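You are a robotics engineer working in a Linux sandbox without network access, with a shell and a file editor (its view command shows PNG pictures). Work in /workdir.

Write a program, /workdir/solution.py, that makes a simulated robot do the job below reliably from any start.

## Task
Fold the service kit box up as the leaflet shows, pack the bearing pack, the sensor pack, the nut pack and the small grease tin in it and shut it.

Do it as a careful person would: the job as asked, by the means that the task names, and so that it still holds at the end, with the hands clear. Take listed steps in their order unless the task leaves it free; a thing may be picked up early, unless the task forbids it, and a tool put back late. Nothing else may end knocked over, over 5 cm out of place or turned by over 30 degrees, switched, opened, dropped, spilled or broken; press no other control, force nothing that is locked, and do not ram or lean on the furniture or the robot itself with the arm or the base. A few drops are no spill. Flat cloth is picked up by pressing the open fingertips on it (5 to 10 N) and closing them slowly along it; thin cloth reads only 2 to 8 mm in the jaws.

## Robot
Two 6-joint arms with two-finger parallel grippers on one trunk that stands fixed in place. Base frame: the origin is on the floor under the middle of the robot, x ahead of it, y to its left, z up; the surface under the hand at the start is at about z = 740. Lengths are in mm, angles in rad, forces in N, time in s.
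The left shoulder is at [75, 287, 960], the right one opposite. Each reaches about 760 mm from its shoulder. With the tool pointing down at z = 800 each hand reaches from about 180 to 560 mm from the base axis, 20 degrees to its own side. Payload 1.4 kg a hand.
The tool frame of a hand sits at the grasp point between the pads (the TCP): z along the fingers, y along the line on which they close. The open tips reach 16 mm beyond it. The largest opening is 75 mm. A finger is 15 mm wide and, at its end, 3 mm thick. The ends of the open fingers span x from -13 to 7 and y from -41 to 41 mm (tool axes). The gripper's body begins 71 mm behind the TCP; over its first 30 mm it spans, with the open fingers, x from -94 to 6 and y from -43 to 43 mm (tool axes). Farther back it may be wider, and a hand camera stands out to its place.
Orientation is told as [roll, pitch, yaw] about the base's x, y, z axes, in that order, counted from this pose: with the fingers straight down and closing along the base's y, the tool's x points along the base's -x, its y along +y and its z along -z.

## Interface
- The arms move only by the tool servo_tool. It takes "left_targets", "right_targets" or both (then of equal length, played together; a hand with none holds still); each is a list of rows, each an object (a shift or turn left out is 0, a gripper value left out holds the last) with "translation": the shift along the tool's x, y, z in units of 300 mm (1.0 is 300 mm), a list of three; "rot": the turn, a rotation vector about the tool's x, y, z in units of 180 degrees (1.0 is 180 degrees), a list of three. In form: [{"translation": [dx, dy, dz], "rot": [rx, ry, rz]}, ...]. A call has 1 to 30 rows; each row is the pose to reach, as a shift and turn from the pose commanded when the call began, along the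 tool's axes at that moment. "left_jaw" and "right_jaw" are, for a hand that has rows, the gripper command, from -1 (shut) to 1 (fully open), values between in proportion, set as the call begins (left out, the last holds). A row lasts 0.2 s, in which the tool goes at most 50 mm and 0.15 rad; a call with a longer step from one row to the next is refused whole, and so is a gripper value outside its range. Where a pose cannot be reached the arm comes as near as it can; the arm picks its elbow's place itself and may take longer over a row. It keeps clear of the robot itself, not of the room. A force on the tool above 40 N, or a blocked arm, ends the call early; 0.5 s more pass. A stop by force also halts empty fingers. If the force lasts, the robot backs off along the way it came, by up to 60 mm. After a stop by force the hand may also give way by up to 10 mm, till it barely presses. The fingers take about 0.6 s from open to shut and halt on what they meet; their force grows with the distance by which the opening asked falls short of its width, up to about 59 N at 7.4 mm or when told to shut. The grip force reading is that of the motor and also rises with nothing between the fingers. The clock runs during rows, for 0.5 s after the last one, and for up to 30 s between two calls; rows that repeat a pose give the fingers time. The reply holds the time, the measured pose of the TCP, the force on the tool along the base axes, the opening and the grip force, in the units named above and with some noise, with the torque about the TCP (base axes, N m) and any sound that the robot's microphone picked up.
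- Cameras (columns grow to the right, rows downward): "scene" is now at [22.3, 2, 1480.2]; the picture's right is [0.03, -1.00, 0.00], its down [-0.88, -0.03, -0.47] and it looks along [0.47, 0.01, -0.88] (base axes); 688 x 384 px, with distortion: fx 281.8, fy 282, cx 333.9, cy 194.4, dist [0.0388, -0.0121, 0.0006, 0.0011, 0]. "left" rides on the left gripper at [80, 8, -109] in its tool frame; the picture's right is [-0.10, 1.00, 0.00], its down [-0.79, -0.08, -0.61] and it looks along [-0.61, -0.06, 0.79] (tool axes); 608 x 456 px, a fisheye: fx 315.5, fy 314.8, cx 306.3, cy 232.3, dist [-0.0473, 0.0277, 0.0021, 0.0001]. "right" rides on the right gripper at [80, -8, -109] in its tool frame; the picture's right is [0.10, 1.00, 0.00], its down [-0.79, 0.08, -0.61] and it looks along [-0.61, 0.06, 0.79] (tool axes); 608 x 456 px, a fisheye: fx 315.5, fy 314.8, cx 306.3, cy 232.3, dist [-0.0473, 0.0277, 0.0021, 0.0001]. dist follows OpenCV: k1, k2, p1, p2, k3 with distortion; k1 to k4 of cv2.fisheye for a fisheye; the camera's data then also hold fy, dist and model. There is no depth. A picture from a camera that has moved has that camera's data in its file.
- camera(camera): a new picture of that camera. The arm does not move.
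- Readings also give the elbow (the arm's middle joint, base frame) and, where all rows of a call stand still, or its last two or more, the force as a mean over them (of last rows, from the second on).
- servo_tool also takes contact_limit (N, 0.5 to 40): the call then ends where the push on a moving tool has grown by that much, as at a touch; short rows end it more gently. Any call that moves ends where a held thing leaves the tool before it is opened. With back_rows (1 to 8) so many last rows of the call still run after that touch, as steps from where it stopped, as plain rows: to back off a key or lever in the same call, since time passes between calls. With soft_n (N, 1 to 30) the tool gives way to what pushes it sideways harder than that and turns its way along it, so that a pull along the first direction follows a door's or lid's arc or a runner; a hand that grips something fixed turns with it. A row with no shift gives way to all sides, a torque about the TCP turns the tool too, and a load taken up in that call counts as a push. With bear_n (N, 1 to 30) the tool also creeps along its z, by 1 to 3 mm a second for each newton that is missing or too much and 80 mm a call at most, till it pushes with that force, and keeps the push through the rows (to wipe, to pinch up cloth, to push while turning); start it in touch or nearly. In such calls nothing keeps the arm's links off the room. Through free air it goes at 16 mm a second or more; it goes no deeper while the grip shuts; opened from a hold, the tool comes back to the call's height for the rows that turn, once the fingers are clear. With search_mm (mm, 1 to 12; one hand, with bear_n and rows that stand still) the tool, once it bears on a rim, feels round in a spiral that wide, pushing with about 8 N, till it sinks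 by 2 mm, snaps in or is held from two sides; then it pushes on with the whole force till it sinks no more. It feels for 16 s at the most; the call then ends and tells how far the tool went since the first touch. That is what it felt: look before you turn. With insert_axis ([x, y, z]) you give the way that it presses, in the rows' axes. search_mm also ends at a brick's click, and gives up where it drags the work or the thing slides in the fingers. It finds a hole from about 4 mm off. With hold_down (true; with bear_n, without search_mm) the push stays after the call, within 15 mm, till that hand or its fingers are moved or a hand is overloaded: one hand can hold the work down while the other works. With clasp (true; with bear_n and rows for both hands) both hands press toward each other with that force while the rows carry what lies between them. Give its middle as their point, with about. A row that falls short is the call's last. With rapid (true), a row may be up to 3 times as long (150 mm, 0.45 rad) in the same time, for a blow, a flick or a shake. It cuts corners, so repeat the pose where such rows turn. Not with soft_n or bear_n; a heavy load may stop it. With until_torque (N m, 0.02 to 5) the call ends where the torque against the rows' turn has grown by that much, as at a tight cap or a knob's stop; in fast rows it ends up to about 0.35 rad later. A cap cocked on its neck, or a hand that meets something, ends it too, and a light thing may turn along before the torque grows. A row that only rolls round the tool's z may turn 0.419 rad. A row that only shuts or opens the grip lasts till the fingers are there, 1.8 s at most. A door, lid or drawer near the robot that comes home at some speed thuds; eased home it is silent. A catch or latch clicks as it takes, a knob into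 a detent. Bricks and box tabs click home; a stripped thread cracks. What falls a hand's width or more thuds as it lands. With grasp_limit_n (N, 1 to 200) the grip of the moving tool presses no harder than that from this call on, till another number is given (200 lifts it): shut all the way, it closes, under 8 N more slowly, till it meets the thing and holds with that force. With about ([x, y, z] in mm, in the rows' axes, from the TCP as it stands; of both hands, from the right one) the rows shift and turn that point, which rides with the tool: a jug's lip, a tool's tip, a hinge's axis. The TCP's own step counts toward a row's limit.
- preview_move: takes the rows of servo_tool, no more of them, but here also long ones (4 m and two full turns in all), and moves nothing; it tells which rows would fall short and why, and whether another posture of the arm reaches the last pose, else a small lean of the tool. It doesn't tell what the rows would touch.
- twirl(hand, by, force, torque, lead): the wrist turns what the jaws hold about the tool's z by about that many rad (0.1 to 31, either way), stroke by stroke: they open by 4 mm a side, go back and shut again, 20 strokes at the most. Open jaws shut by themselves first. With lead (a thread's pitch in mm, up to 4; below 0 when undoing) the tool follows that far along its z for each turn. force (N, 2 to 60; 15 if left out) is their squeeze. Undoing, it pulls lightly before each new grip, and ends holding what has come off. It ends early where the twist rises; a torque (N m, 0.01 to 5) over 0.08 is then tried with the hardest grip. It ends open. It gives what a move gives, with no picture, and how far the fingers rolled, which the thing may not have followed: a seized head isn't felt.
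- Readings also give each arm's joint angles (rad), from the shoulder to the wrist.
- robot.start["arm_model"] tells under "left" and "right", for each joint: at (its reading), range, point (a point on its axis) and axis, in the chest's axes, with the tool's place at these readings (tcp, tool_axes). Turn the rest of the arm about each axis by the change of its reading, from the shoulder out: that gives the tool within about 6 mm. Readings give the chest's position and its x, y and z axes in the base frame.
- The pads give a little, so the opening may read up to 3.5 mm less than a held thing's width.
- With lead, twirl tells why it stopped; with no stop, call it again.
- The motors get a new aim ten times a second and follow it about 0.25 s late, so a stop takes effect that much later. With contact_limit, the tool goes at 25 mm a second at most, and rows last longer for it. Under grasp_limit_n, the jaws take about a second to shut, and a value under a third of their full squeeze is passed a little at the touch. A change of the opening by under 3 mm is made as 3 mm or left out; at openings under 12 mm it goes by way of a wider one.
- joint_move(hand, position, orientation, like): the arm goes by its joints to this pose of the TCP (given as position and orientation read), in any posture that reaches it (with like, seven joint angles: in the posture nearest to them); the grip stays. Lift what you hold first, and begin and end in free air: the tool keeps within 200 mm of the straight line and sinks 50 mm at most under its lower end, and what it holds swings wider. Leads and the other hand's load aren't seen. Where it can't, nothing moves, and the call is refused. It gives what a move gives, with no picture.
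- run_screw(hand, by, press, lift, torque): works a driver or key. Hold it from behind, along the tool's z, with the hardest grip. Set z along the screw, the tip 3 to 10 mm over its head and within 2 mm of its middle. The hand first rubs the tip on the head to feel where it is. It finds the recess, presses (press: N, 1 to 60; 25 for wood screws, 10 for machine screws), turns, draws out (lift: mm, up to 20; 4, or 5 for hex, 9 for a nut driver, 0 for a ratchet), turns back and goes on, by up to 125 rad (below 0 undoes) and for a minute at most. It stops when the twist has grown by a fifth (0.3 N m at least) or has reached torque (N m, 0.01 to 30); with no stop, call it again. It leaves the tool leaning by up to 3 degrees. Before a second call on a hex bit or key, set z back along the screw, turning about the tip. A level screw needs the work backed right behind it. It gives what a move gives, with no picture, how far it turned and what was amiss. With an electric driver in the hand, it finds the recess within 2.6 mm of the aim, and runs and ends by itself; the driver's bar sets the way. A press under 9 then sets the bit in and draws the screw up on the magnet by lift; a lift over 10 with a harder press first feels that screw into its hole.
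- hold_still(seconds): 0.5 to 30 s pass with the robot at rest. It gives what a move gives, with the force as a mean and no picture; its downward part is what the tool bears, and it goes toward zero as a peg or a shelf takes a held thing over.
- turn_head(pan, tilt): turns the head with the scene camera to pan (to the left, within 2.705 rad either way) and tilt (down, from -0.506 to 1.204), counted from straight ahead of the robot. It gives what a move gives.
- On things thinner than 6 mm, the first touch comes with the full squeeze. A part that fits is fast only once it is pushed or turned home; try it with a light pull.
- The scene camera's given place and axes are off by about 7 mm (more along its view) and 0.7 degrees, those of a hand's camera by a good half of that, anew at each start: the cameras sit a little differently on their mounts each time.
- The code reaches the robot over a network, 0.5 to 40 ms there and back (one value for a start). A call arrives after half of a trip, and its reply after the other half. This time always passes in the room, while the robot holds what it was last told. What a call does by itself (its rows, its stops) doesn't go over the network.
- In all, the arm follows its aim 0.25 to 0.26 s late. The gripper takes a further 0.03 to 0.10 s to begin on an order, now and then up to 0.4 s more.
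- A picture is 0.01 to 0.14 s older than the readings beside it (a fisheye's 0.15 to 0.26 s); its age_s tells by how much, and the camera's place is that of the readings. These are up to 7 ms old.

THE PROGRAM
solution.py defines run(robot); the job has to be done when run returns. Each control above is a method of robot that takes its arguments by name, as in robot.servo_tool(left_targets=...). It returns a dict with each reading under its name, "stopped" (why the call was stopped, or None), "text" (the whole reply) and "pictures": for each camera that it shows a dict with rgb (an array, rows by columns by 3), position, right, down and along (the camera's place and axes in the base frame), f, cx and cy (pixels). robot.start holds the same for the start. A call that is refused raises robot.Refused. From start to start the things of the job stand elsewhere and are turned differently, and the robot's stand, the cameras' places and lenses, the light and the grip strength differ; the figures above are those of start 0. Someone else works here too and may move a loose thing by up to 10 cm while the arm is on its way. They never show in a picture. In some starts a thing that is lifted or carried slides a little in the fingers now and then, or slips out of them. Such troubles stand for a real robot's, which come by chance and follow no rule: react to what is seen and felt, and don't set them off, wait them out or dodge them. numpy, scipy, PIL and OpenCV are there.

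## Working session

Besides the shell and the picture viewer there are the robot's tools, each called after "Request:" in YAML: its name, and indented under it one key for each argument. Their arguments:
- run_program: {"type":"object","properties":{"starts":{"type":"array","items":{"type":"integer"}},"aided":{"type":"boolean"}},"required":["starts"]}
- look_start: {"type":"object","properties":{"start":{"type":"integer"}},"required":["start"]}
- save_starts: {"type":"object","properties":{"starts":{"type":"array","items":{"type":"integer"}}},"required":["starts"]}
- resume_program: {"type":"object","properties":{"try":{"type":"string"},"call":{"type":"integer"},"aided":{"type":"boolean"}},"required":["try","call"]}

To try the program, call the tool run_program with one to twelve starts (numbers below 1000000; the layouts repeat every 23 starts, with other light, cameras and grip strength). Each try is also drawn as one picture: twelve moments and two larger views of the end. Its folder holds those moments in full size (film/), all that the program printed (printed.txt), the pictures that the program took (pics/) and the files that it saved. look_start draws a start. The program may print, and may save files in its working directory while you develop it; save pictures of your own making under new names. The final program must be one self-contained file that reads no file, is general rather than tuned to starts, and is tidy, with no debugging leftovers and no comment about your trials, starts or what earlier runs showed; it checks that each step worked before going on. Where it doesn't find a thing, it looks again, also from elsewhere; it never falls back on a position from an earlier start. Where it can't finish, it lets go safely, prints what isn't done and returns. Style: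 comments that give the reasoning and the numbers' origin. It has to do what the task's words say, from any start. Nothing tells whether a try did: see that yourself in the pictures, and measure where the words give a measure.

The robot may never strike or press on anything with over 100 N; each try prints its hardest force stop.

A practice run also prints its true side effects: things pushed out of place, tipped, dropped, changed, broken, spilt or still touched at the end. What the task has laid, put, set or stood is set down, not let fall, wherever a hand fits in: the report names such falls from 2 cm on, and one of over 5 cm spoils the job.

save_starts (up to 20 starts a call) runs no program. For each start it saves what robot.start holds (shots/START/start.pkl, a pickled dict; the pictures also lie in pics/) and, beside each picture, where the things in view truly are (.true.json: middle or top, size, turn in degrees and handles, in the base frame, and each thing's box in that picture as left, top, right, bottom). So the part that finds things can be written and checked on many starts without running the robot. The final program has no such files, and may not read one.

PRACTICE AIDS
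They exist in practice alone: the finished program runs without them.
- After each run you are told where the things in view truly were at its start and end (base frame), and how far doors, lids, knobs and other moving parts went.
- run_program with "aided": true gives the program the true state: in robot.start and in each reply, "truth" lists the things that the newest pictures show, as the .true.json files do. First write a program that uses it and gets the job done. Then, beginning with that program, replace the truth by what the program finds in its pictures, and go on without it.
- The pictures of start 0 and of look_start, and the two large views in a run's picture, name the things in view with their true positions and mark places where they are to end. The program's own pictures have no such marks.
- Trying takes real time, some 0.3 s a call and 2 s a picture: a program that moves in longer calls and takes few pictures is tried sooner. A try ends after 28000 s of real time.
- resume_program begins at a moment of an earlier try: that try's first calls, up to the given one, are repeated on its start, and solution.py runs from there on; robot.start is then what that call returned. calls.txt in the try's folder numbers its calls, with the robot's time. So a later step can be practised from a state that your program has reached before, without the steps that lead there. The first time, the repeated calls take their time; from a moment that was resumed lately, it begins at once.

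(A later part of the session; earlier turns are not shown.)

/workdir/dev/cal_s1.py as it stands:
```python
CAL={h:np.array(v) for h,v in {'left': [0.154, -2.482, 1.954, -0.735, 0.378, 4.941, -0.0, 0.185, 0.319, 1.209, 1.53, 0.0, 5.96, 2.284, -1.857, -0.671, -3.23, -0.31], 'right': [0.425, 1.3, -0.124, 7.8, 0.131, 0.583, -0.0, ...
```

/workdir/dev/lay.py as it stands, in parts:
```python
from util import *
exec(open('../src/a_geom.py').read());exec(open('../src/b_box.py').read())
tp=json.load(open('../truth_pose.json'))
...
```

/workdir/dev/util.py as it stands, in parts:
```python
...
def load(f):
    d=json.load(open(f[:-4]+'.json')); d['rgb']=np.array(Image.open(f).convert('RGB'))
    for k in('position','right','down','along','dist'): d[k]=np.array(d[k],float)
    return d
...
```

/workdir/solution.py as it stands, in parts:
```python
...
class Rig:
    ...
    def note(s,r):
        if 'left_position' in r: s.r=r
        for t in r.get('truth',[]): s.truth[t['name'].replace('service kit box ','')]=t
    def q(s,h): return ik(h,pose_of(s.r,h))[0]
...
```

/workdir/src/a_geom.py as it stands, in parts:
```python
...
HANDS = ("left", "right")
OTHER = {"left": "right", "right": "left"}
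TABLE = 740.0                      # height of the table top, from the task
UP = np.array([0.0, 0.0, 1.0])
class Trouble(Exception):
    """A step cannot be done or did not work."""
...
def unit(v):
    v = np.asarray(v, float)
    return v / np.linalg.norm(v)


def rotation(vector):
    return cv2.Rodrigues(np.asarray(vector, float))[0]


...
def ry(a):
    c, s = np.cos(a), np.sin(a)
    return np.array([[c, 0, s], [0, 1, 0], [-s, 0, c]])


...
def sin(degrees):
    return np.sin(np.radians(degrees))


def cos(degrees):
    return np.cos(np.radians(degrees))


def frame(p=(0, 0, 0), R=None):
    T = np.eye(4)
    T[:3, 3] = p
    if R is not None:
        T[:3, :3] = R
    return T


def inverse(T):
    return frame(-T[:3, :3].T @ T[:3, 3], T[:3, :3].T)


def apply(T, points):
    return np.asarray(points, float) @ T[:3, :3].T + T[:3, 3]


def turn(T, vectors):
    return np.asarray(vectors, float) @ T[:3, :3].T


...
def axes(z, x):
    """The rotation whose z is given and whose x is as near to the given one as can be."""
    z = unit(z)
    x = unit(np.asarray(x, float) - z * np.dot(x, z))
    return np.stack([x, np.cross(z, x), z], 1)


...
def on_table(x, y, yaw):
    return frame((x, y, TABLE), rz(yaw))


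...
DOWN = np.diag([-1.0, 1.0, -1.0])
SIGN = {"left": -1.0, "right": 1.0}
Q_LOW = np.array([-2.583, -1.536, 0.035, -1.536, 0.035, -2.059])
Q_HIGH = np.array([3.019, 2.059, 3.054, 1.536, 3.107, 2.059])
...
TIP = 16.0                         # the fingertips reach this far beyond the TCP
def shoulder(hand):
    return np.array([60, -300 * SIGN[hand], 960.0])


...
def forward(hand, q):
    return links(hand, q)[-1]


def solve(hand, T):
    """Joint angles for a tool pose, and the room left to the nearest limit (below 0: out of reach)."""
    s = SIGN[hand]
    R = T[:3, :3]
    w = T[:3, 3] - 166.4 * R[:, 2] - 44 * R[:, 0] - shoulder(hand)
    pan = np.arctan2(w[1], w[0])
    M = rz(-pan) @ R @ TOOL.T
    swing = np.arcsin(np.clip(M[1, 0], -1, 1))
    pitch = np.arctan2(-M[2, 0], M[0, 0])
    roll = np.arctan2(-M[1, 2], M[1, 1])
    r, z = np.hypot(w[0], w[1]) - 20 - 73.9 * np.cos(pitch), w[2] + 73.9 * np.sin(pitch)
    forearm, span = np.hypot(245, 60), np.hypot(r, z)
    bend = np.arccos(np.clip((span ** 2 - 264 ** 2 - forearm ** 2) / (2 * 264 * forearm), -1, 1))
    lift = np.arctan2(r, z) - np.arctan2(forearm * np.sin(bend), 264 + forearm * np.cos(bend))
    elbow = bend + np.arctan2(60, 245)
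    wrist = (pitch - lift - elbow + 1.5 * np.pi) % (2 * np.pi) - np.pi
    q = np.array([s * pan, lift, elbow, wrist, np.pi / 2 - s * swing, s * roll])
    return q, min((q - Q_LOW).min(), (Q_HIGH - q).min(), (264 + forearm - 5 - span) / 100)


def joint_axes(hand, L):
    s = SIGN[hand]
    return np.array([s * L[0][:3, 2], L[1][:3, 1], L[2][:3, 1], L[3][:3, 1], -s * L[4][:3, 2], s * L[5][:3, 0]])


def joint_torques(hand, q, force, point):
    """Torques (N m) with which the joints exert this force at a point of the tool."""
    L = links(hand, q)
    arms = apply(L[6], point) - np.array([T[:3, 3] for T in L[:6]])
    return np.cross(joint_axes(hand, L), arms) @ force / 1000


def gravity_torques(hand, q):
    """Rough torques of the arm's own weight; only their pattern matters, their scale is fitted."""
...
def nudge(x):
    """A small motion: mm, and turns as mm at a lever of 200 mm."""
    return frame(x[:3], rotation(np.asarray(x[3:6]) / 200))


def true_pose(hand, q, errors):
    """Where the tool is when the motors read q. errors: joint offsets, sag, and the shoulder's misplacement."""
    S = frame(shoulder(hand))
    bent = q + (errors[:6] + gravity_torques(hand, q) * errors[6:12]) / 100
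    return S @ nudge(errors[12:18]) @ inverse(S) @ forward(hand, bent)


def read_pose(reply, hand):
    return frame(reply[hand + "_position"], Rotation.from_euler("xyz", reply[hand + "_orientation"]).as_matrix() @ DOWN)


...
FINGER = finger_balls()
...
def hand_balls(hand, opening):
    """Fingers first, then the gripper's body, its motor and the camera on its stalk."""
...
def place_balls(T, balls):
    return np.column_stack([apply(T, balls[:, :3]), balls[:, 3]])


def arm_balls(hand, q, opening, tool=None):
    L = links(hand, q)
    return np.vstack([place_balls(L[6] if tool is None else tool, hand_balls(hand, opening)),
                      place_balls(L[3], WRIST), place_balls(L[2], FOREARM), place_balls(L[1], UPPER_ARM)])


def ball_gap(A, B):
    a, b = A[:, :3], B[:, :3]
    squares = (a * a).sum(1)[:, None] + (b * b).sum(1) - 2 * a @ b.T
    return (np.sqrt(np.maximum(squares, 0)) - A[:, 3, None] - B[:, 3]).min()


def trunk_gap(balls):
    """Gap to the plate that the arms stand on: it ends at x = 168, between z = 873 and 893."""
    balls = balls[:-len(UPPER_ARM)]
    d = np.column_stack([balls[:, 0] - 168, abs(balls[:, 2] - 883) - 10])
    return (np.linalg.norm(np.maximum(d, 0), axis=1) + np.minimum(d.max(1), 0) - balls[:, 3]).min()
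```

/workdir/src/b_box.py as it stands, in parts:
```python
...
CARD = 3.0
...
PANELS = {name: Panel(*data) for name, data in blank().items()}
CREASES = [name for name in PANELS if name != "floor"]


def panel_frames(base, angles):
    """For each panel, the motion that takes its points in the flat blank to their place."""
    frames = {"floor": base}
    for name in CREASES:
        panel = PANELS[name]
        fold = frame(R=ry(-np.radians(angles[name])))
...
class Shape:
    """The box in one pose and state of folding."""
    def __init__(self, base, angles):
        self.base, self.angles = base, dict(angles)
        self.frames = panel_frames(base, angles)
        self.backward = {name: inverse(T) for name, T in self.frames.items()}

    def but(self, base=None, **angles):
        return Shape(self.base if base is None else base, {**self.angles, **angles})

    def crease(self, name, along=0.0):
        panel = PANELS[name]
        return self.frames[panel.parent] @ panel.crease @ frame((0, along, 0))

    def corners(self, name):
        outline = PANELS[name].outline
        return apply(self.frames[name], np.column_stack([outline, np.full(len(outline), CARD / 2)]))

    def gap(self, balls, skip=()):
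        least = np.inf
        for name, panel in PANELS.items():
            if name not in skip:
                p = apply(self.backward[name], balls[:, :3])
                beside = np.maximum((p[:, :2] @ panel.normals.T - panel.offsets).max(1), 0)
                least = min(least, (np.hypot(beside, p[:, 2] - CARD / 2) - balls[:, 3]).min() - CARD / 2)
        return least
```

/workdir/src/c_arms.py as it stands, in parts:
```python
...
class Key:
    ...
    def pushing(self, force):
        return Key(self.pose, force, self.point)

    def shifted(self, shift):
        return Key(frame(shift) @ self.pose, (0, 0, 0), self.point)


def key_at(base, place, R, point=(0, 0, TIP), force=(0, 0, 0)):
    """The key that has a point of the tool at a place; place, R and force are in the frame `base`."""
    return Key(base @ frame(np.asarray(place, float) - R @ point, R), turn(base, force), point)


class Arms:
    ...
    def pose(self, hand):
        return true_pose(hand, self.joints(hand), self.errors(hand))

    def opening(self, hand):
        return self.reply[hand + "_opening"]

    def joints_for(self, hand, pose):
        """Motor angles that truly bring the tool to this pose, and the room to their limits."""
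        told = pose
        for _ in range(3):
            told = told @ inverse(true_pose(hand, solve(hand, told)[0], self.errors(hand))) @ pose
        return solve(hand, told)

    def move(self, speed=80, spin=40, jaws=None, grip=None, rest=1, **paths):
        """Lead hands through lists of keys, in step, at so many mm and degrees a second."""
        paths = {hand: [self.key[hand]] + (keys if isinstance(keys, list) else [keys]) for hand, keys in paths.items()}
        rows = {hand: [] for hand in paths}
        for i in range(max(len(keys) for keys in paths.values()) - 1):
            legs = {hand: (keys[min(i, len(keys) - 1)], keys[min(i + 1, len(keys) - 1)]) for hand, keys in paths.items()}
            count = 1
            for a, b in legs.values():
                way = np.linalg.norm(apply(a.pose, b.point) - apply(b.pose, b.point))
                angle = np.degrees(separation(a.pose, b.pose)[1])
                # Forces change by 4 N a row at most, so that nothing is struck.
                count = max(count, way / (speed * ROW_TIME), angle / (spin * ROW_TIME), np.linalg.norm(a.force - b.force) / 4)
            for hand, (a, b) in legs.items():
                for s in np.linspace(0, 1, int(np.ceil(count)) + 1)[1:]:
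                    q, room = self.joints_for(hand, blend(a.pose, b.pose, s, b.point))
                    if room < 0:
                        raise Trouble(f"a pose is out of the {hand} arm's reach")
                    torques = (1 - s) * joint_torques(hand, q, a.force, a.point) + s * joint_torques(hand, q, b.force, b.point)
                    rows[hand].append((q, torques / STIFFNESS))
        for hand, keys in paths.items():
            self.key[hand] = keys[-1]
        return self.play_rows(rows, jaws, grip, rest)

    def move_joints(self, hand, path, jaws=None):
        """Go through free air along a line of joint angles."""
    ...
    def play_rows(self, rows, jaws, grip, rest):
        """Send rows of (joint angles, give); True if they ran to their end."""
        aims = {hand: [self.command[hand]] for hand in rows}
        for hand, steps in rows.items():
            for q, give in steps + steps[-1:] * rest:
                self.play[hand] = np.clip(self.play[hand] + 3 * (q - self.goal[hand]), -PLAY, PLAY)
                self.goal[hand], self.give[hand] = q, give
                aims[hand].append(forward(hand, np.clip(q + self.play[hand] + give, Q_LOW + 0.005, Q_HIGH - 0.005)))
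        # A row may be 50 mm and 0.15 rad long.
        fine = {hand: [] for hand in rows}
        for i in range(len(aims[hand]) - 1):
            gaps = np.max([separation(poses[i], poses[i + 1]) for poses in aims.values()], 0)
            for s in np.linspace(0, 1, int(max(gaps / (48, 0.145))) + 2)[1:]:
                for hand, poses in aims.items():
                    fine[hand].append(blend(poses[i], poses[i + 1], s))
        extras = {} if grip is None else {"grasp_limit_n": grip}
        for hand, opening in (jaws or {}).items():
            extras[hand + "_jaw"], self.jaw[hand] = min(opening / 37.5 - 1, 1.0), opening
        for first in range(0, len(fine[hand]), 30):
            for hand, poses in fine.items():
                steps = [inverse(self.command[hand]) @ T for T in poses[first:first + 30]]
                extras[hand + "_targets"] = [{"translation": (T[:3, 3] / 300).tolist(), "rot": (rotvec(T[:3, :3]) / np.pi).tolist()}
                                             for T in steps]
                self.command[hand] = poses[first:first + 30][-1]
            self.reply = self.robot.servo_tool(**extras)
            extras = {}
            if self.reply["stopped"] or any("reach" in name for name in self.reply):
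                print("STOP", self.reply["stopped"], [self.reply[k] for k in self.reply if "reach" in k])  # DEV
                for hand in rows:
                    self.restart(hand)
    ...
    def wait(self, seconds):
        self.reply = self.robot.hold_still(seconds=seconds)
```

```bash
cd /workdir/src; python - <<'E'
s=open('a_geom.py').read()
old=s[s.index('def true_pose'):s.index('def read_pose')]
new='''def bending(hand, q, errors):
    """What the joints truly add to the motors' angles: offsets, and sag under the arm's weight."""
    return (errors[:6] + gravity_torques(hand, q) * errors[6:12]) / 100


def misplacement(hand, errors):
    S = frame(shoulder(hand))
    return S @ nudge(errors[12:18]) @ inverse(S)


def true_pose(hand, q, errors):
    """Where the tool is when the motors read q."""
    return misplacement(hand, errors) @ forward(hand, q + bending(hand, q, errors))


def motor_angles(hand, pose, errors):
    """Motor angles that truly bring the tool to this pose, and the room to their limits."""
    bent, room = solve(hand, inverse(misplacement(hand, errors)) @ pose)
    if room < -0.1:
        return bent, room
    q = bent - bending(hand, bent - bending(hand, bent, errors), errors)
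    return q, min(room + 0.1, joint_room(q))


'''
s=s.replace(old,new)
s=s.replace('''    return q, min((q - Q_LOW).min(), (Q_HIGH - q).min(), (264 + forearm - 5 - span) / 100)
''','''    return q, joint_room(q) - max(span - 264 - forearm, 0) / 100
''')
s=s.replace('''def solve(hand, T):''','''def joint_room(q):
    return min((q - Q_LOW).min(), (Q_HIGH - q).min())


def solve(hand, T):''')
s=s.replace("Q_LOW = np.array([-2.583, -1.536, 0.035, -1.536, 0.035, -2.059])","Q_LOW = np.array([-2.583, -1.536, 0.5, -1.536, 0.035, -2.059])       # the elbow is kept from stretching")
s=s.replace('''    return np.cross(joint_axes(hand, L), arms) @ force / 1000''','''    return np.cross(joint_axes(hand, L), arms) @ force / 1000''')
open('a_geom.py','w').write(s)
s=open('c_arms.py').read()
old=s[s.index('    def joints_for'):s.index('    def move(')]
s=s.replace(old,'''    def joints_for(self, hand, pose):
        return motor_angles(hand, pose, self.errors(hand))

''')
s=s.replace("np.clip(q + self.play[hand] + give, Q_LOW + 0.005, Q_HIGH - 0.005)","np.clip(q + self.play[hand] + give, Q_LOW - (0, 0, 0.1, 0, 0, 0) + 0.005, Q_HIGH - 0.005)")
open('c_arms.py','w').write(s)
s=open('b_box.py').read()
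old=s[s.index('    def gap(self'):]
s=s.replace(old,'''    def gaps(self, balls):
        """From each panel (rows, in the order of PANELS) to each ball (columns)."""
        p = balls[:, :3] @ self.backward[:, :3, :3].transpose(0, 2, 1) + self.backward[:, None, :3, 3]
        beside = np.maximum((p[..., :2] @ NORMALS - OFFSETS).max(2), 0)
        return np.hypot(beside, p[..., 2] - CARD / 2) - balls[:, 3] - CARD / 2
''')
s=s.replace("self.backward = {name: inverse(T) for name, T in self.frames.items()}","self.backward = np.array([inverse(self.frames[name]) for name in PANELS])")
s=s.replace('''CREASES = [name for name in PANELS if name != "floor"]
''','''CREASES = [name for name in PANELS if name != "floor"]
NORMALS = np.array([np.resize(panel.normals, (7, 2)).T for panel in PANELS.values()])
OFFSETS = np.array([np.resize(panel.offsets, (1, 7)) for panel in PANELS.values()])


def among(names):
    return np.array([name in names for name in PANELS])
''')
s=s.replace('''    def but(self, base=None, **angles):
        return Shape(self.base if base is None else base, {**self.angles, **angles})
''','''    def but(self, angles=(), base=None):
        return Shape(self.base if base is None else base, {**self.angles, **dict(angles)})
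''')
open('b_box.py','w').write(s)
E
cat > d_space.py <<'E'


# ---------------------------------------------------------------- keeping clear

class Step:
    """A key of a hand, with its opening, the box as it then is, and the panels that its fingers may touch."""

    def __init__(self, key, opening, box, touching=()):
        self.key, self.opening, self.box, self.touching = key, opening, box, touching


class Space:
    def __init__(self, arms, eyes):
        self.arms, self.eyes = arms, eyes
        self.chance = np.random.default_rng(0)

    def body(self, hand):
        return arm_balls(hand, self.arms.goal[hand], self.arms.opening(hand))

    def clearance(self, hand, q, pose, opening, box, touching=(), other=None):
        """The least gap between an arm and all else, beyond the margin that each thing needs."""
        balls = arm_balls(hand, q, opening)
        least = trunk_gap(balls) - 30
        if other is not None:
            least = min(least, ball_gap(balls, other) - 22)
        tool = hand_balls(hand, opening)
        balls[:len(tool)] = place_balls(pose, tool)
        fingers = 2 * len(FINGER)
        gaps = np.vstack([box.gaps(balls), balls[:, 2] - balls[:, 3] - TABLE, self.eyes.other_gaps(balls)])
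        gaps[np.append(among(touching), ["table" in touching, False]), :fingers] = np.inf
        return min(least, gaps[:, :fingers].min() - 2, gaps[:, fingers:].min() - 8)

    def ease(self, hand, steps, other=None, at_least=0):
        """How comfortably a hand can do these steps: 0 just about, 45 at best; None if worse than at_least."""
        joints, reach, clear = [], 25, 20
        for step in steps:
            q, room = self.arms.joints_for(hand, step.key.pose)
            reach = min(reach, 100 * room - 4)
            if reach < 0 or reach + clear < at_least or (joints and abs(q - joints[-1]).max() > 2):
                return None
            joints.append(q)
        for q, step in zip(joints, steps):
            clear = min(clear, self.clearance(hand, q, step.key.pose, step.opening, step.box, step.touching, other))
            if clear < 0 or reach + clear < at_least:
                return None
        return reach + clear

    def choose(self, hand, options, plan, other=None):
        """Of the options (cost, arguments of plan), the best one's steps and arguments; None if none is possible."""
        best, merit = None, -np.inf
        for cost, arguments in sorted(options, key=lambda option: option[0]):
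            if 45 - cost <= merit:
                break
            steps = plan(*arguments)
            ease = self.ease(hand, steps, other, merit + cost)
            if ease is not None:
                best, merit = (steps, arguments), ease - cost
        return best

    def swept(self, hand, steps):
        return np.vstack([arm_balls(hand, self.arms.joints_for(hand, step.key.pose)[0], step.opening) for step in steps])

    def route(self, hand, goal, opening):
        """Joint angles that lead clear of everything to the goal: straight, or by two trees that grow together."""
        start, other, errors = self.arms.goal[hand], self.body(OTHER[hand]), self.eyes.errors(hand)

        def gap(q):
            return self.clearance(hand, q, true_pose(hand, q, errors), opening, self.eyes.box, (), other)

        ends = [(q, gap(q)) for q in (start, goal)]

        def free(a, b):
            for s in self.chance.permutation(np.linspace(0, 1, int(abs(b - a).max() / 0.04) + 2)):
                q = a + (b - a) * s
                # The margin is 15 mm, but only grows slowly from what the two ends have.
                if gap(q) < min(15, *(clear - 2 + 15 * abs(q - end).max() for end, clear in ends)):
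                    return False
            return True

        trees = [[start]], [[goal]]
        for attempt in range(400):
            first, second = trees[attempt % 2], trees[1 - attempt % 2]
            if attempt:
                lift = self.chance.uniform(0, 0.5) * np.array([0, -1, 0, 1, 0, 0])
                q = first[0][0] + (second[0][0] - first[0][0]) * self.chance.uniform(0, 0.6) + lift
                q = np.clip(q + self.chance.normal(0, 0.05 + attempt / 400, 6), Q_LOW + 0.05, Q_HIGH - 0.05)
                branch = min(first, key=lambda path: np.linalg.norm(path[-1] - q))
                if not free(branch[-1], q):
                    continue
                first.append(branch + [q])
            for branch in sorted(second, key=lambda path: np.linalg.norm(path[-1] - first[-1][-1]))[:2]:
                if free(first[-1][-1], branch[-1]):
                    path = (first[-1] + branch[::-1])[::-1 if attempt % 2 else 1]
                    short = [0]
                    while short[-1] < len(path) - 1:
                        short.append(next(i for i in range(len(path) - 1, 0, -1)
                                          if i == short[-1] + 1 or free(path[short[-1]], path[i])))
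                    return [path[i] for i in short[1:]]
        raise Trouble(f"the {hand} arm finds no free way")

    def travel(self, hand, pose, opening):
        """Take a hand through free air to a pose."""
        for _ in range(3):
            goal, room = self.arms.joints_for(hand, pose)
            if room < 0:
                raise Trouble(f"a pose is out of the {hand} arm's reach")
            path = self.route(hand, goal, max(opening, self.arms.opening(hand)))
            if self.arms.move_joints(hand, path, {hand: opening} if opening != self.arms.jaw[hand] else None):
                return
        raise Trouble(f"the {hand} arm is stopped on its way")

    def park(self, hand):
        """Out to its own side, where it hides nothing from the head's camera and leaves the other arm room."""
        self.travel(hand, frame((300, -470 * SIGN[hand], 1000), axes(-UP, (-1, 0.6 * SIGN[hand], 0))), self.arms.jaw[hand])


def leanings(base, towards, tilt):
    """Tool orientations with their cost; free of cost is leaning the fingers by `tilt` degrees along `towards`."""
    wanted = unit(towards) * sin(tilt) - UP * cos(tilt)
    options = []
    for lean, count in ((0, 1), (15, 6), (30, 12), (45, 12)):
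        for around in np.arange(count) * 360 / count:
            z = np.array([sin(lean) * cos(around), sin(lean) * sin(around), -cos(lean)])
            cost = np.degrees(np.arccos(np.clip(z @ wanted, -1, 1))) / 3
            options += [(cost, base[:3, :3] @ axes(z, (cos(roll), sin(roll), 0))) for roll in range(0, 360, 45)]
    return options
E
cat > f_fold.py <<'E'


# ---------------------------------------------------------------- folding

TORQUE = 1.25                      # N mm that a mm of crease resists with while it is being folded
SET = 0.58                         # the share of a fold that stays once it has been held for some seconds


def crease_length(name):
    panel = PANELS[name]
    p = apply(inverse(panel.crease), np.column_stack([panel.outline, np.zeros(len(panel.outline))]))
    return np.ptp(p[p[:, 0] < 0.5, 1])


def across(elevation, sign, lean=0):
    """In a crease's frame: fingers that point at the crease from this elevation and close across it."""
    return axes((-cos(elevation), 0, -sin(elevation)), (0, sign, 0)) @ ry(np.radians(lean))


def with_children(name):
    return [name] + [other for child in CREASES if PANELS[child].parent == name for other in with_children(child)]


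def against(key, way, box, names, opening=0):
    """Shift a key along `way` to where its fingers just touch these panels, coming from that way."""
    balls = place_balls(key.pose, hand_balls("left", opening)[:2 * len(FINGER)])
    shift = 60.0
    for _ in range(12):
        gap = box.gaps(balls + np.append(way * shift, 0))[among(names)].min()
        shift -= gap
        if gap < 0.3 or shift < -10:
            break
    return key.shifted(way * shift)


class Folder:
    def __init__(self, arms, eyes, space):
        self.arms, self.eyes, self.space = arms, eyes, space

    def pinch_plan(self, name, length, along, sign, lean, top):
        box = self.eyes.box
        C = box.crease(name, along)
        corner = -6 * np.sign(lean)

        def step(x, z, elevation, opening, press=0):
            key = key_at(C, (x, 0, z), across(elevation, sign, lean), (corner, sign * opening / 2, TIP), (0, 0, -press))
            return Step(key, opening, box.but({name: max(box.angles[name], elevation - 88)}),
                        ["table", PANELS[name].parent] + with_children(name))

        wide = min(length + 18, 75)
        first = max(86.5, 90 + box.angles[name] - 4)
        inside = min(10, wide - length - 6)
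        steps = [step(-inside, 40, first, wide), step(-inside, 5, first, wide), step(-inside, 1.5, first, wide, 26),
                 step(-inside + 2, 1.5, first, length + inside - 2, 26)]
        return steps + [step(-4, 1.5, elevation, length, 26) for elevation in np.linspace(first, 86 + top, 4)[1:]]

    def pinch_up(self, hand, name, length, top):
        """Lift a panel that lies flat: one fingertip presses beside its crease, the other pinches its edge."""
        reach = crease_length(name) / 2 - 30
        options = [(abs(along) / 30 + abs(lean) / 2 + (top - angle) * 1.5, (name, length, along, sign, lean, angle))
                   for along in (0, -reach, reach) for sign in (1, -1) for lean in (0, -15, 15, -30, 30)
                   for angle in np.arange(top, 24, -5)]
        choice = self.space.choose(hand, options, self.pinch_plan, self.space.body(OTHER[hand]))
        if choice is None:
            raise Trouble(f"the {name} cannot be reached")
        steps = choice[0]
        print("pinch", choice[1])  # DEV
        keys = [step.key for step in steps]
        self.space.travel(hand, keys[0].pose, steps[0].opening)
        self.arms.move(50, **{hand: keys[1:3]})
        self.arms.move(jaws={hand: 0}, grip=20, rest=8, **{hand: keys[3]})
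        self.eyes.note("pinched", hand)  # DEV
        self.arms.move(spin=4, **{hand: keys[4:]})
        self.eyes.note("lifted", hand)  # DEV
        self.arms.wait(8)
        self.arms.move(jaws={hand: 75}, rest=3, **{hand: keys[-1].pushing((0, 0, -10))})
        self.back_off(hand, 50)

    def back_off(self, hand, way):
        """Draw the fingers out along their length."""
        key = self.arms.key[hand]
        self.arms.move(**{hand: [key.pushing((0, 0, 0)), key.shifted(-way * key.pose[:3, 2])]})

    def hold_plan(self, name, spot, R, boxes):
        """Shut fingertips pressing on a panel that lies on the table."""
        place = apply(self.eyes.box.frames[name], (*spot, CARD + 1))
        key = key_at(np.eye(4), place, R, force=(0, 0, -18))
        flat = [other for other in PANELS if self.eyes.box.corners(other)[:, 2].max() < TABLE + 8]
        return [Step(key.shifted(60 * UP), 0, boxes[0])] + [Step(key, 0, box, flat + ["table"]) for box in boxes]

    def with_holder(self, hand, options, plan, name, spots):
        """Choose how a hand does its steps and how the other one holds a panel down meanwhile, and start holding."""
        other = OTHER[hand]
        stances = leanings(np.eye(4), (0.5, SIGN[other], 0), 30)
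        for _ in range(6):
            choice = self.space.choose(hand, options, plan)
            if choice is None:
                break
            steps, arguments = choice
            boxes = [step.box for step in steps[::max(len(steps) // 3, 1)] + steps[-1:]]
            holds = [(cost + 2 * i, (name, spot, R, boxes)) for i, spot in enumerate(spots) for cost, R in stances]
            holding = self.space.choose(other, holds, self.hold_plan, self.space.swept(hand, steps[::2] + steps[-1:]))
            if holding is not None:
                print("holder", holding[1][1], holding[1][2][:, 2].round(2), holding[1][2][:, 0].round(2), "worker", steps[-1].key.pose[:3, 2].round(2), steps[-1].key.pose[:3, 0].round(2))  # DEV
                if ball_gap(self.space.swept(other, holding[0][:2]), self.space.body(hand)) < 40:
                    self.space.park(hand)
                self.space.travel(other, holding[0][0].key.pose, 0)
                key = holding[0][1].key
                self.arms.move(60, **{other: [key.shifted(4 * UP), key]})
                return steps
            options = [option for option in options if option[1] is not arguments]
        raise Trouble("the two hands find no room to work together")

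    def sweep_plan(self, name, top, along, R):
        """Shut fingers that push a panel round a level crease: first by its edge, later on its face."""
        box, length = self.eyes.box, PANELS[name].length
        C, start = box.crease(name, along), box.angles[name]
        torque = TORQUE * crease_length(name)
        steps = []
        for angle in np.linspace(start, top, int((top - start) / 18) + 2):
            then = box.but({name: angle})
            out, normal = turn(C, [(cos(angle), 0, sin(angle)), (sin(angle), 0, -cos(angle))])
            face = np.clip((angle - 60) / 30, 0, 1)
            tip = C[:3, 3] + (1 - face) * (length * out + 17 * R[:, 2]) + face * 0.72 * length * out
            tip[2] = max(tip[2], TABLE + 4)
            way = unit(normal * (1, 1, 0) if angle < 90 else normal)
            key = against(key_at(np.eye(4), tip, R), way, then, [name])
            if not steps:
                clear = key.shifted(8 * way)
                steps += [Step(clear.shifted(-50 * R[:, 2]), 0, box), Step(clear, 0, box, ["table"])]
            push = min((angle - start) / 25, 1) * torque / (length * (1 - 0.25 * face))
            steps.append(Step(key.pushing(-push * normal), 0, then, with_children(name) + ["table"]))
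        return steps

    def sweep(self, hand, name, top, holding, spots):
        reach = crease_length(name) / 2 - 25
        inward = -self.eyes.box.crease(name)[:3, 0]
        options = [(cost + abs(along) / 30, (name, top, along, R))
                   for along in (0, -reach, reach) for cost, R in leanings(np.eye(4), inward, 15)]
        steps = self.with_holder(hand, options, self.sweep_plan, holding, spots)
        keys = [step.key for step in steps]
        self.space.travel(hand, keys[0].pose, 0)
        self.arms.move(60, **{hand: keys[1]})
        self.arms.move(25, **{hand: keys[2:]})
        self.arms.wait(10)
        self.eyes.note("swept", hand)  # DEV
        self.arms.move(40, **{hand: [key.pushing((0, 0, 0)) for key in keys[-2:1:-1][:len(keys) // 2]]})
        self.back_off(hand, 50)
E
cat > ../dev/stub.py <<'E'


import pickle
np.set_printoptions(precision=1, suppress=True, linewidth=170)
NAMES = {"left side": "side-", "right side": "side+", "left front ear": "front ear-", "right front ear": "front ear+", "left back ear": "back ear-",
         "right back ear": "back ear+", "front wall": "front", "wall top": "top", "inner wall": "inner", "back wall": "back", "lid": "lid", "lid flap": "flap",
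         "left lid wing": "wing-", "right lid wing": "wing+"}
SHORT = {n: "".join(w[0] for w in n.rstrip("+-").split()) + n[len(n.rstrip("+-")):] for n in CREASES}
SHORT["flap"] = "fl"


class Eyes:
    def __init__(self, robot):
        self.robot, self.truth = robot, {}
        self.box = Shape(np.eye(4), dict.fromkeys(CREASES, 0.0))
        self.take(robot.start)

    def errors(self, hand):
        return CAL[hand]

    def other_gaps(self, balls):
        return np.full(len(balls), 999.0)

    def take(self, reply, keep=False):
        for t in reply.get("truth", []):
            self.truth[t["name"].replace("service kit box ", "")] = t
        if "service kit box" in self.truth and not keep:
            t = self.truth["service kit box"]
            piv = [self.truth[n]["pivot"] for n in ("back wall", "front wall") if n in self.truth]
            self.box = Shape(on_table(*t["centre"][:2], np.radians(t["yaw"])), {v: self.truth[k]["now"] if k in self.truth else 0.0 for k, v in NAMES.items()})

    def look(self, camera="scene"):
        self.take(self.robot.camera(camera=camera))
        self.note("look")

    def note(self, tag, hand=None):
        self.take(self.arms.reply, True) if tag != "look" else None
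        t = self.truth["service kit box"]
        o = f"{tag} t={self.arms.reply['time_s']:.0f} box {t['centre']} {t['yaw']} {t['tilt']} | " + " ".join(f"{SHORT[v]}={self.truth[k]['now']:.0f}" for k, v in NAMES.items() if k in self.truth and abs(self.truth[k]["now"]) > 1.5)
        if hand:
            B = inverse(self.box.base);k = self.arms.key[hand];r = self.arms.reply
            o += f" | {hand[0]} {apply(B @ self.arms.pose(hand), k.point)} want {apply(B @ k.pose, k.point)} F {turn(B, r[hand + '_contact_force'])} w {r[hand + '_opening']} {r[hand + '_gripper_force']}"
        print(o)


def setup(robot):
    eyes = Eyes(robot); arms = Arms(robot, eyes.errors); eyes.arms = arms; space = Space(arms, eyes)
    eyes.look()
    return eyes, arms, space, Folder(arms, eyes, space)
E
cat > ../dev/mk.sh <<'E'
cd /workdir; cat src/a_geom.py src/b_box.py src/c_arms.py src/d_space.py src/f_fold.py dev/cal_s1.py dev/stub.py dev/exp.py > solution.py
E
cat > ../dev/exp.py <<'E'
def run(robot):
    eyes, arms, space, f = setup(robot)
    space.park("right")
    f.pinch_up("left", "side-", 51.4, 50); eyes.look()
    f.pinch_up("left", "side+", 51.4, 50); eyes.look()
    for s in "-+":
        f.sweep("left", "side" + s, 130, "floor", [(0, -50), (0, -100)]); eyes.look()
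        f.back_off("right", 50)
E
cat > ../dev/dry.py <<'E'
"""Dry run of solution.py against a kinematic dummy robot."""
import sys,json,pickle,time,numpy as np
G={};exec(open('/workdir/solution.py').read(),G);globals().update({k:v for k,v in G.items() if not k.startswith('__')})
class Dummy:
    Refused=Exception
    def __init__(s,n=1):
        s.start=pickle.load(open(f'/workdir/shots/{n}/start.pkl','rb'));t=json.load(open(f'/workdir/shots/{n}/pics/000_scene.true.json'))
        s.truth=t['things'] if isinstance(t,dict) else t;s.start['truth']=s.truth;s.r=dict(s.start,stopped=None);s.T={h:read_pose(s.r,h) for h in HANDS};s.n=0
    def set(s,**k):
        for t in s.truth:
            n=NAMES.get(t['name'].replace('service kit box ',''))
            if n in k: t['now']=k[n]
    def servo_tool(s,**k):
        s.n+=1;s.r=dict(s.r)
        for h in HANDS:
            if h+'_targets' in k:
                r=k[h+'_targets'][-1];s.T[h]=s.T[h]@frame(np.array(r['translation'])*300,rotation(np.array(r['rot'])*np.pi));n=len(k[h+'_targets'])
                s.r[h+'_position']=s.T[h][:3,3];s.r[h+'_orientation']=Rotation.from_matrix(s.T[h][:3,:3]@DOWN).as_euler('xyz')
                if h+'_jaw' in k: s.r[h+'_opening']=(k[h+'_jaw']+1)*37.5
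        s.r['time_s']+=n*.2+.5;return s.r
    def hold_still(s,seconds): s.r['time_s']+=seconds;return s.r
    def camera(s,camera): return dict(truth=s.truth)
E
sh ../dev/mk.sh; cd ../dev; cat > t.py <<'E'
from dry import *
d=Dummy();eyes,arms,space,f=setup(d);t=time.time()
space.park("right");print(time.time()-t)
f.pinch_up("left", "side-", 51.4, 50);print(time.time()-t);d.set(**{'side-':25});eyes.look()
f.pinch_up("left", "side+", 51.4, 50);print(time.time()-t);d.set(**{'side+':25});eyes.look()
for s in "-+":
    f.sweep("left", "side" + s, 130, "floor", [(0, -50), (0, -100)]);d.set(**{'side'+s:75}); eyes.look();print(time.time()-t)
    f.back_off("right", 50)
E
python t.py
```

```text
look t=0 box [389.0, 69.0, 741.0] -3.0 0 | 
0.011600017547607422
pinch ('side-', 51.4, np.float64(-43.2), -1, 0, np.int64(35))
pinched t=12 box [389.0, 69.0, 741.0] -3.0 0 |  | l [-103.7   44.7  -32.5] want [-83.5  43.2   3. ] F [-0.3 -1.  -0.7] w 0.0 0.1
lifted t=22 box [389.0, 69.0, 741.0] -3.0 0 |  | l [-27.8  22.8 -80.6] want [-87.5  43.2   3. ] F [-0.3 -1.  -0.7] w 0.0 0.1
0.3176867961883545
look t=34 box [389.0, 69.0, 741.0] -3.0 0 | s-=25
pinch ('side+', 51.4, 0, 1, 0, np.int64(40))
pinched t=41 box [389.0, 69.0, 741.0] -3.0 0 | s-=25 | l [ 23.3  17.  -79.4] want [83.5 -0.   3. ] F [-0.3 -1.  -0.7] w 0.0 0.1
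lifted t=52 box [389.0, 69.0, 741.0] -3.0 0 | s-=25 | l [ -43.5   59.  -107.4] want [87.5 -0.   3. ] F [-0.3 -1.  -0.7] w 0.0 0.1
0.5564370155334473
look t=64 box [389.0, 69.0, 741.0] -3.0 0 | s-=25 s+=25
holder (0, -100) [ 0.3  0.6 -0.7] [-0.9  0.2 -0.3] worker [-0.3  0.  -1. ] [0. 1. 0.]
swept t=99 box [389.0, 69.0, 741.0] -3.0 0 | s-=25 s+=25 | l [-40.6  42.6  24.6] want [-70.7  48.2  32.4] F [-0.3 -1.  -0.7] w 0.0 0.1
look t=104 box [389.0, 69.0, 741.0] -3.0 0 | s-=75 s+=25
12.15208649635315
holder (0, -100) [ 0.2  0.4 -0.9] [-0.8  0.7  0.1] worker [ 0.1 -0.2 -1. ] [-0.7 -0.7  0.1]
swept t=139 box [389.0, 69.0, 741.0] -3.0 0 | s-=75 s+=25 | l [34.   7.2 17.7] want [71.9 -0.  33.4] F [-0.3 -1.  -0.7] w 0.0 0.1
look t=144 box [389.0, 69.0, 741.0] -3.0 0 | s-=75 s+=75
15.524646043777466
```

```bash
cd /workdir/src; python - <<'E'
s=open('d_space.py').read()
s=s.replace('''            reach = min(reach, 100 * room - 4)
''','''            if room > 0 and step.key.force.any():
                room = min(room, joint_room(q + joint_torques(hand, q, step.key.force, step.key.point) / STIFFNESS) + 0.04)
            reach = min(reach, 100 * room - 4)
''')
open('d_space.py','w').write(s)
E
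sh ../dev/mk.sh; cd ../dev; cat > t.py <<'E'
from dry import *
np.set_printoptions(precision=2)
d=Dummy();eyes,arms,space,f=setup(d);t=time.time()
space.park("right")
for name in ('side+','side-'):
 for sign in (1,-1):
  for top in (30,40,50,60):
    st=f.pinch_plan(name,51.4,0,sign,0,top);s=st[-1];q,room=arms.joints_for('left',s.key.pose)
    print(name,sign,top,space.ease('left',st),q,joint_torques('left',q,s.key.force,s.key.point)/STIFFNESS,round(space.clearance('left',q,s.key.pose,s.opening,s.box,s.touching)))
E
python t.py
```

```text
look t=0 box [389.0, 69.0, 741.0] -3.0 0 | 
side+ 1 30 45 [ 0.73  0.81  1.78  0.18  1.84 -0.98] [ 0.    0.15  0.09  0.21 -0.24  0.05] 29
side+ 1 40 39.43039452844096 [ 0.77  0.81  1.92 -0.1   1.96 -0.99] [ 0.    0.15  0.08  0.28 -0.27  0.07] 14
side+ 1 50 None [ 0.81  0.86  2.03 -0.4   2.08 -1.03] [ 0.    0.14  0.08  0.33 -0.28  0.08] -5
side+ 1 60 None [ 0.84  0.96  2.09 -0.72  2.2  -1.09] [ 0.    0.14  0.07  0.37 -0.27  0.09] -22
side+ -1 30 24.339885828979643 [ 0.54  0.69  2.05 -0.01  1.77  1.98] [ 0.    0.15  0.1   0.37 -0.02 -0.05] 29
side+ -1 40 18.87106744954167 [ 0.58  0.71  2.2  -0.33  1.87  1.97] [ 0.    0.15  0.09  0.45 -0.05 -0.07] 14
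side+ -1 50 None [ 0.61  0.79  2.3  -0.67  1.96  1.94] [ 0.    0.15  0.09  0.52 -0.08 -0.08] -5
side+ -1 60 None [ 0.64  0.93  2.36 -1.03  2.05  1.89] [ 0.    0.15  0.08  0.57 -0.09 -0.1 ] -22
side- 1 30 None [0.51 0.92 1.58 1.07 1.37 1.94] [ 0.    0.1   0.03 -0.28  0.2   0.05] 29
side- 1 40 None [0.48 1.09 1.35 1.3  1.31 1.87] [ 0.    0.1   0.02 -0.37  0.2   0.07] 14
side- 1 50 None [0.46 1.27 1.1  1.54 1.27 1.81] [ 0.    0.1   0.01 -0.45  0.19  0.08] -5
side- 1 60 None [0.45 1.49 0.81 1.79 1.24 1.8 ] [ 0.    0.09  0.01 -0.51  0.16  0.1 ] -22
side- -1 30 45 [ 0.69  1.05  1.28  1.18  1.29 -1.03] [ 0.    0.1   0.03 -0.35  0.06 -0.05] 29
side- -1 40 20.77607374060232 [ 0.66  1.24  1.01  1.43  1.22 -1.11] [ 0.    0.1   0.02 -0.44  0.08 -0.07] 14
side- -1 50 None [ 0.63  1.48  0.66  1.73  1.16 -1.15] [ 0.    0.1   0.01 -0.52  0.09 -0.08] -5
side- -1 60 None [ 0.61  1.75  0.24  2.06  1.11 -1.24] [ 0.    0.09  0.01 -0.58  0.08 -0.1 ] -22
```

```bash
cd /workdir/src; sed -i 's/(corner, sign \* opening \/ 2, TIP)/(corner, -sign * opening \/ 2, TIP)/' f_fold.py; sh ../dev/mk.sh; cd ../dev; python t.py; sed -i 's/"side+", 51.4, 50/"side+", 51.4, 65/' exp.py; sh mk.sh
```

```text
look t=0 box [389.0, 69.0, 741.0] -3.0 0 | 
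side+ 1 30 None [ 0.67  0.86  1.56  0.33  1.82 -1.05] [ 0.    0.15  0.08  0.14 -0.17  0.05] 49
side+ 1 40 None [ 0.71  0.81  1.76  0.04  1.93 -1.06] [ 0.    0.15  0.09  0.21 -0.2   0.07] 41
side+ 1 50 None [ 0.75  0.8   1.92 -0.26  2.05 -1.08] [ 0.    0.15  0.09  0.28 -0.22  0.08] 32
side+ 1 60 None [ 0.79  0.84  2.04 -0.58  2.16 -1.14] [ 0.    0.14  0.08  0.33 -0.22  0.1 ] 18
side+ -1 30 29.49486678184688 [0.49 0.73 1.83 0.16 1.75 1.92] [ 0.    0.15  0.09  0.26  0.04 -0.05] 49
side+ -1 40 29.57374865386398 [ 0.52  0.69  2.03 -0.15  1.84  1.92] [ 0.    0.15  0.1   0.36  0.   -0.07] 41
side+ -1 50 29.553778150930974 [ 0.56  0.7   2.18 -0.48  1.92  1.9 ] [ 0.    0.15  0.09  0.44 -0.03 -0.08] 32
side+ -1 60 27.93481100547246 [ 0.59  0.77  2.3  -0.84  2.01  1.85] [ 0.    0.15  0.09  0.51 -0.05 -0.09] 18
side- 1 30 None [0.56 0.74 1.81 1.   1.34 1.99] [ 0.    0.1   0.04 -0.16  0.17  0.05] 49
side- 1 40 None [0.53 0.89 1.61 1.23 1.29 1.91] [ 0.    0.1   0.03 -0.26  0.18  0.07] 41
side- 1 50 None [0.5  1.06 1.38 1.46 1.25 1.84] [ 0.    0.1   0.02 -0.36  0.17  0.09] 32
side- 1 60 None [0.47 1.24 1.16 1.69 1.22 1.81] [ 0.    0.09  0.01 -0.44  0.15  0.1 ] 18
side- -1 30 None [ 0.76  0.88  1.54  1.09  1.27 -0.97] [ 0.    0.1   0.04 -0.25  0.01 -0.05] 49
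side- -1 40 None [ 0.71  1.03  1.31  1.33  1.19 -1.06] [ 0.    0.1   0.03 -0.34  0.05 -0.07] 41
side- -1 50 None [ 0.68  1.21  1.04  1.6   1.12 -1.16] [ 0.    0.1   0.02 -0.43  0.07 -0.08] 32
side- -1 60 None [ 0.65  1.46  0.69  1.9   1.08 -1.21] [ 0.    0.1   0.01 -0.51  0.07 -0.1 ] 18
```

Request:
run_program:
  starts: [1]
  aided: true

```text
start 1: the program ran to its end; ended at 161 s after 42 calls; force stops 1, the hardest at 42 N; side effects: none; picture: runs/028_start1/film.png
truly, at the start (base frame, mm): service kit box middle [389.0, 69.0, 741.0], turned -3.0 degrees; bearing pack middle [422.0, -259.0, 749.0], turned 171.0 degrees; service kit box inside top [389.0, 71.0, 743.0], turned -3.0 degrees; sensor pack middle [522.0, -142.0, 749.0], turned 13.0 degrees; nut pack middle [259.0, -225.0, 749.0], turned 166.0 degrees; small grease tin middle [281.0, -153.0, 749.0], turned -7.0 degrees; service kit box left side middle [272.0, 75.0, 741.0], turned to 0.0 degrees (shut 90.0, open 0.0); service kit box left front ear middle [267.0, -28.0, 741.0], turned to -0.0 degrees (shut 90.0, open 0.0); service kit box left back ear middle [277.0, 176.0, 741.0], turned to 0.0 degrees (shut 90.0, open 0.0); service kit box front wall middle [384.0, -33.0, 741.0], turned to -0.0 degrees (shut 90.0, open 0.0); service kit box wall top middle [383.0, -62.0, 741.0], turned to -0.0 degrees (shut 90.0, open 0.0); service kit box back wall middle [394.0, 171.0, 741.0], turned to -0.0 degrees (shut 90.0, open 0.0); service kit box inner wall middle [382.0, -90.0, 741.0], turned to -0.0 degrees (shut 90.0, open 0.0); service kit box left lid wing middle [292.0, 276.0, 741.0], turned to 0.0 degrees (shut 90.0, open 0.0); service kit box right side middle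 [506.0, 64.0, 741.0], turned to 0.0 degrees (shut 90.0, open 0.0); service kit box right front ear middle [501.0, -39.0, 741.0], turned to -0.0 degrees (shut 90.0, open 0.0)
truly, at the end (base frame, mm): service kit box middle [378.0, 72.0, 742.0], turned -3.0 degrees; bearing pack middle [422.0, -259.0, 749.0], turned 171.0 degrees; service kit box inside top [378.0, 73.0, 743.0], turned -3.0 degrees; nut pack middle [259.0, -225.0, 749.0], turned 166.0 degrees; small grease tin middle [281.0, -153.0, 749.0], turned -7.0 degrees; service kit box right side middle [473.0, 66.0, 767.0], turned to 80.6 degrees (shut 90.0, open 0.0); service kit box front wall middle [372.0, -30.0, 742.0], turned to 0.0 degrees (shut 90.0, open 0.0); service kit box wall top middle [370.0, -59.0, 742.0], turned to 0.1 degrees (shut 90.0, open 0.0); service kit box inner wall middle [369.0, -88.0, 742.0], turned to 0.0 degrees (shut 90.0, open 0.0); service kit box right back ear middle [480.0, 168.0, 767.0], turned to -1.2 degrees (shut 90.0, open 0.0); service kit box left front ear middle [255.0, -24.0, 742.0], turned to -0.0 degrees (shut 90.0, open 0.0); service kit box right front ear middle [468.0, -36.0, 767.0], turned to -1.2 degrees (shut 90.0, open 0.0); service kit box left side middle [261.0, 78.0, 742.0], turned to 0.9 degrees (shut 90.0, open 0.0); service kit box back wall middle [384.0, 174.0, 742.0], turned to 0.0 degrees (shut 90.0, open 0.0); service kit box right lid wing middle [496.0, 268.0, 742.0], turned to 0.1 degrees (shut 90.0, open 0.0); leaflet middle [710.0, 128.0, 873.0], turned -97.0 degrees
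truly, parts that move: service kit box left side turns from 90 (shut) to 0 (open) degrees: 0 at the start, 0 to 2.8 on the way, 0.9 at the end; service kit box left front ear turns from 90 (shut) to 0 (open) degrees: -0 at the start, -0 to -0 on the way, -0 at the end; service kit box left back ear turns from 90 (shut) to 0 (open) degrees: 0 at the start, 0 to 0 on the way, -0 at the end; service kit box front wall turns from 90 (shut) to 0 (open) degrees: -0 at the start, -0 to -0 on the way, 0 at the end; service kit box wall top turns from 90 (shut) to 0 (open) degrees: -0 at the start, -0 to 0.1 on the way, 0.1 at the end; service kit box back wall turns from 90 (shut) to 0 (open) degrees: -0 at the start, -0 to -0 on the way, 0 at the end; service kit box inner wall turns from 90 (shut) to 0 (open) degrees: -0 at the start, -0 to -0 on the way, 0 at the end; service kit box left lid wing turns from 90 (shut) to 0 (open) degrees: 0 at the start, 0 to 0 on the way, 0 at the end
look t=0 box [389.0, 69.0, 741.0] -3.0 0 | 
pinch ('side-', 51.4, np.float64(-43.2), -1, -30, np.int64(50))
STOP None ["row 9 (row 9: the arm would meet the robot's body; short by 7.0 mm and 0.035 rad)"]
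STOP None ["row 1 (row 1: the arm would meet the robot's body; short by 12.0 mm and 0.035 rad)"]
pinched t=11 box [389.0, 69.0, 741.0] -3.0 0 |  | l [-122.8   42.9    2.8] want [-122.8   42.9    2.8] F [ 1.2  2.4 19.4] w 57.9 7.2
STOP None ["row 5 (row 5: the arm would meet the robot's body; short by 3.0 mm and 0.035 rad)"]
lifted t=12 box [389.0, 69.0, 741.0] -3.0 0 | s-=3 | l [-123.3   44.8    1. ] want [-123.3   44.8    1. ] F [-1.7  1.  26.1] w 52.8 17.0
STOP stopped in row 3 (left hand): the force on the tool passed its limit at 42 N (the readings are from after the stop); the commanded pose is now the measured one []
look t=23 box [389.0, 69.0, 742.0] -3.0 0 | 
pinch ('side+', 51.4, 0, 1, -15, np.int64(60))
pinched t=33 box [389.0, 69.0, 741.0] -3.0 0 |  | l [80.9  8.5 -3.7] want [83.5 -0.   3. ] F [ 0.  -0.2 28.6] w 60.6 17.5
STOP stopped in row 16 (left hand): the arm was blocked; the commanded pose is now the measured one []
lifted t=50 box [386.0, 70.0, 742.0] -2.0 0 | s+=28 | l [101.9   0.2  27.7] want [101.9   0.2  27.7] F [-0.4  0.9  0.4] w 40.6 0.2
look t=63 box [378.0, 72.0, 742.0] -3.0 0 | s+=21
holder (0, -100) [ 0.   0.5 -0.9] [-1.  0.  0.] worker [-0.3  0.  -1. ] [0. 1. 0.]
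swept t=110 box [378.0, 72.0, 742.0] -3.0 0 | s+=21 | l [-48.9  43.6  20.6] want [-70.7  48.2  32.4] F [-0.7 -0.3  0. ] w 0.0 0.0
look t=115 box [378.0, 72.0, 742.0] -3.0 0 | s+=21
holder (0, -50) [ 0.2  0.4 -0.9] [-0.8  0.7  0.1] worker [ 0.1 -0.2 -1. ] [-1.  -0.  -0.1]
swept t=154 box [378.0, 72.0, 741.0] -3.0 0 | s+=136 fe+=-3 be+=-3 | l [70.6 -1.6 26. ] want [72.5 -0.  33.9] F [5.3 0.1 2.8] w 0.0 0.1
look t=159 box [378.0, 72.0, 741.0] -3.0 0 | s+=81
```

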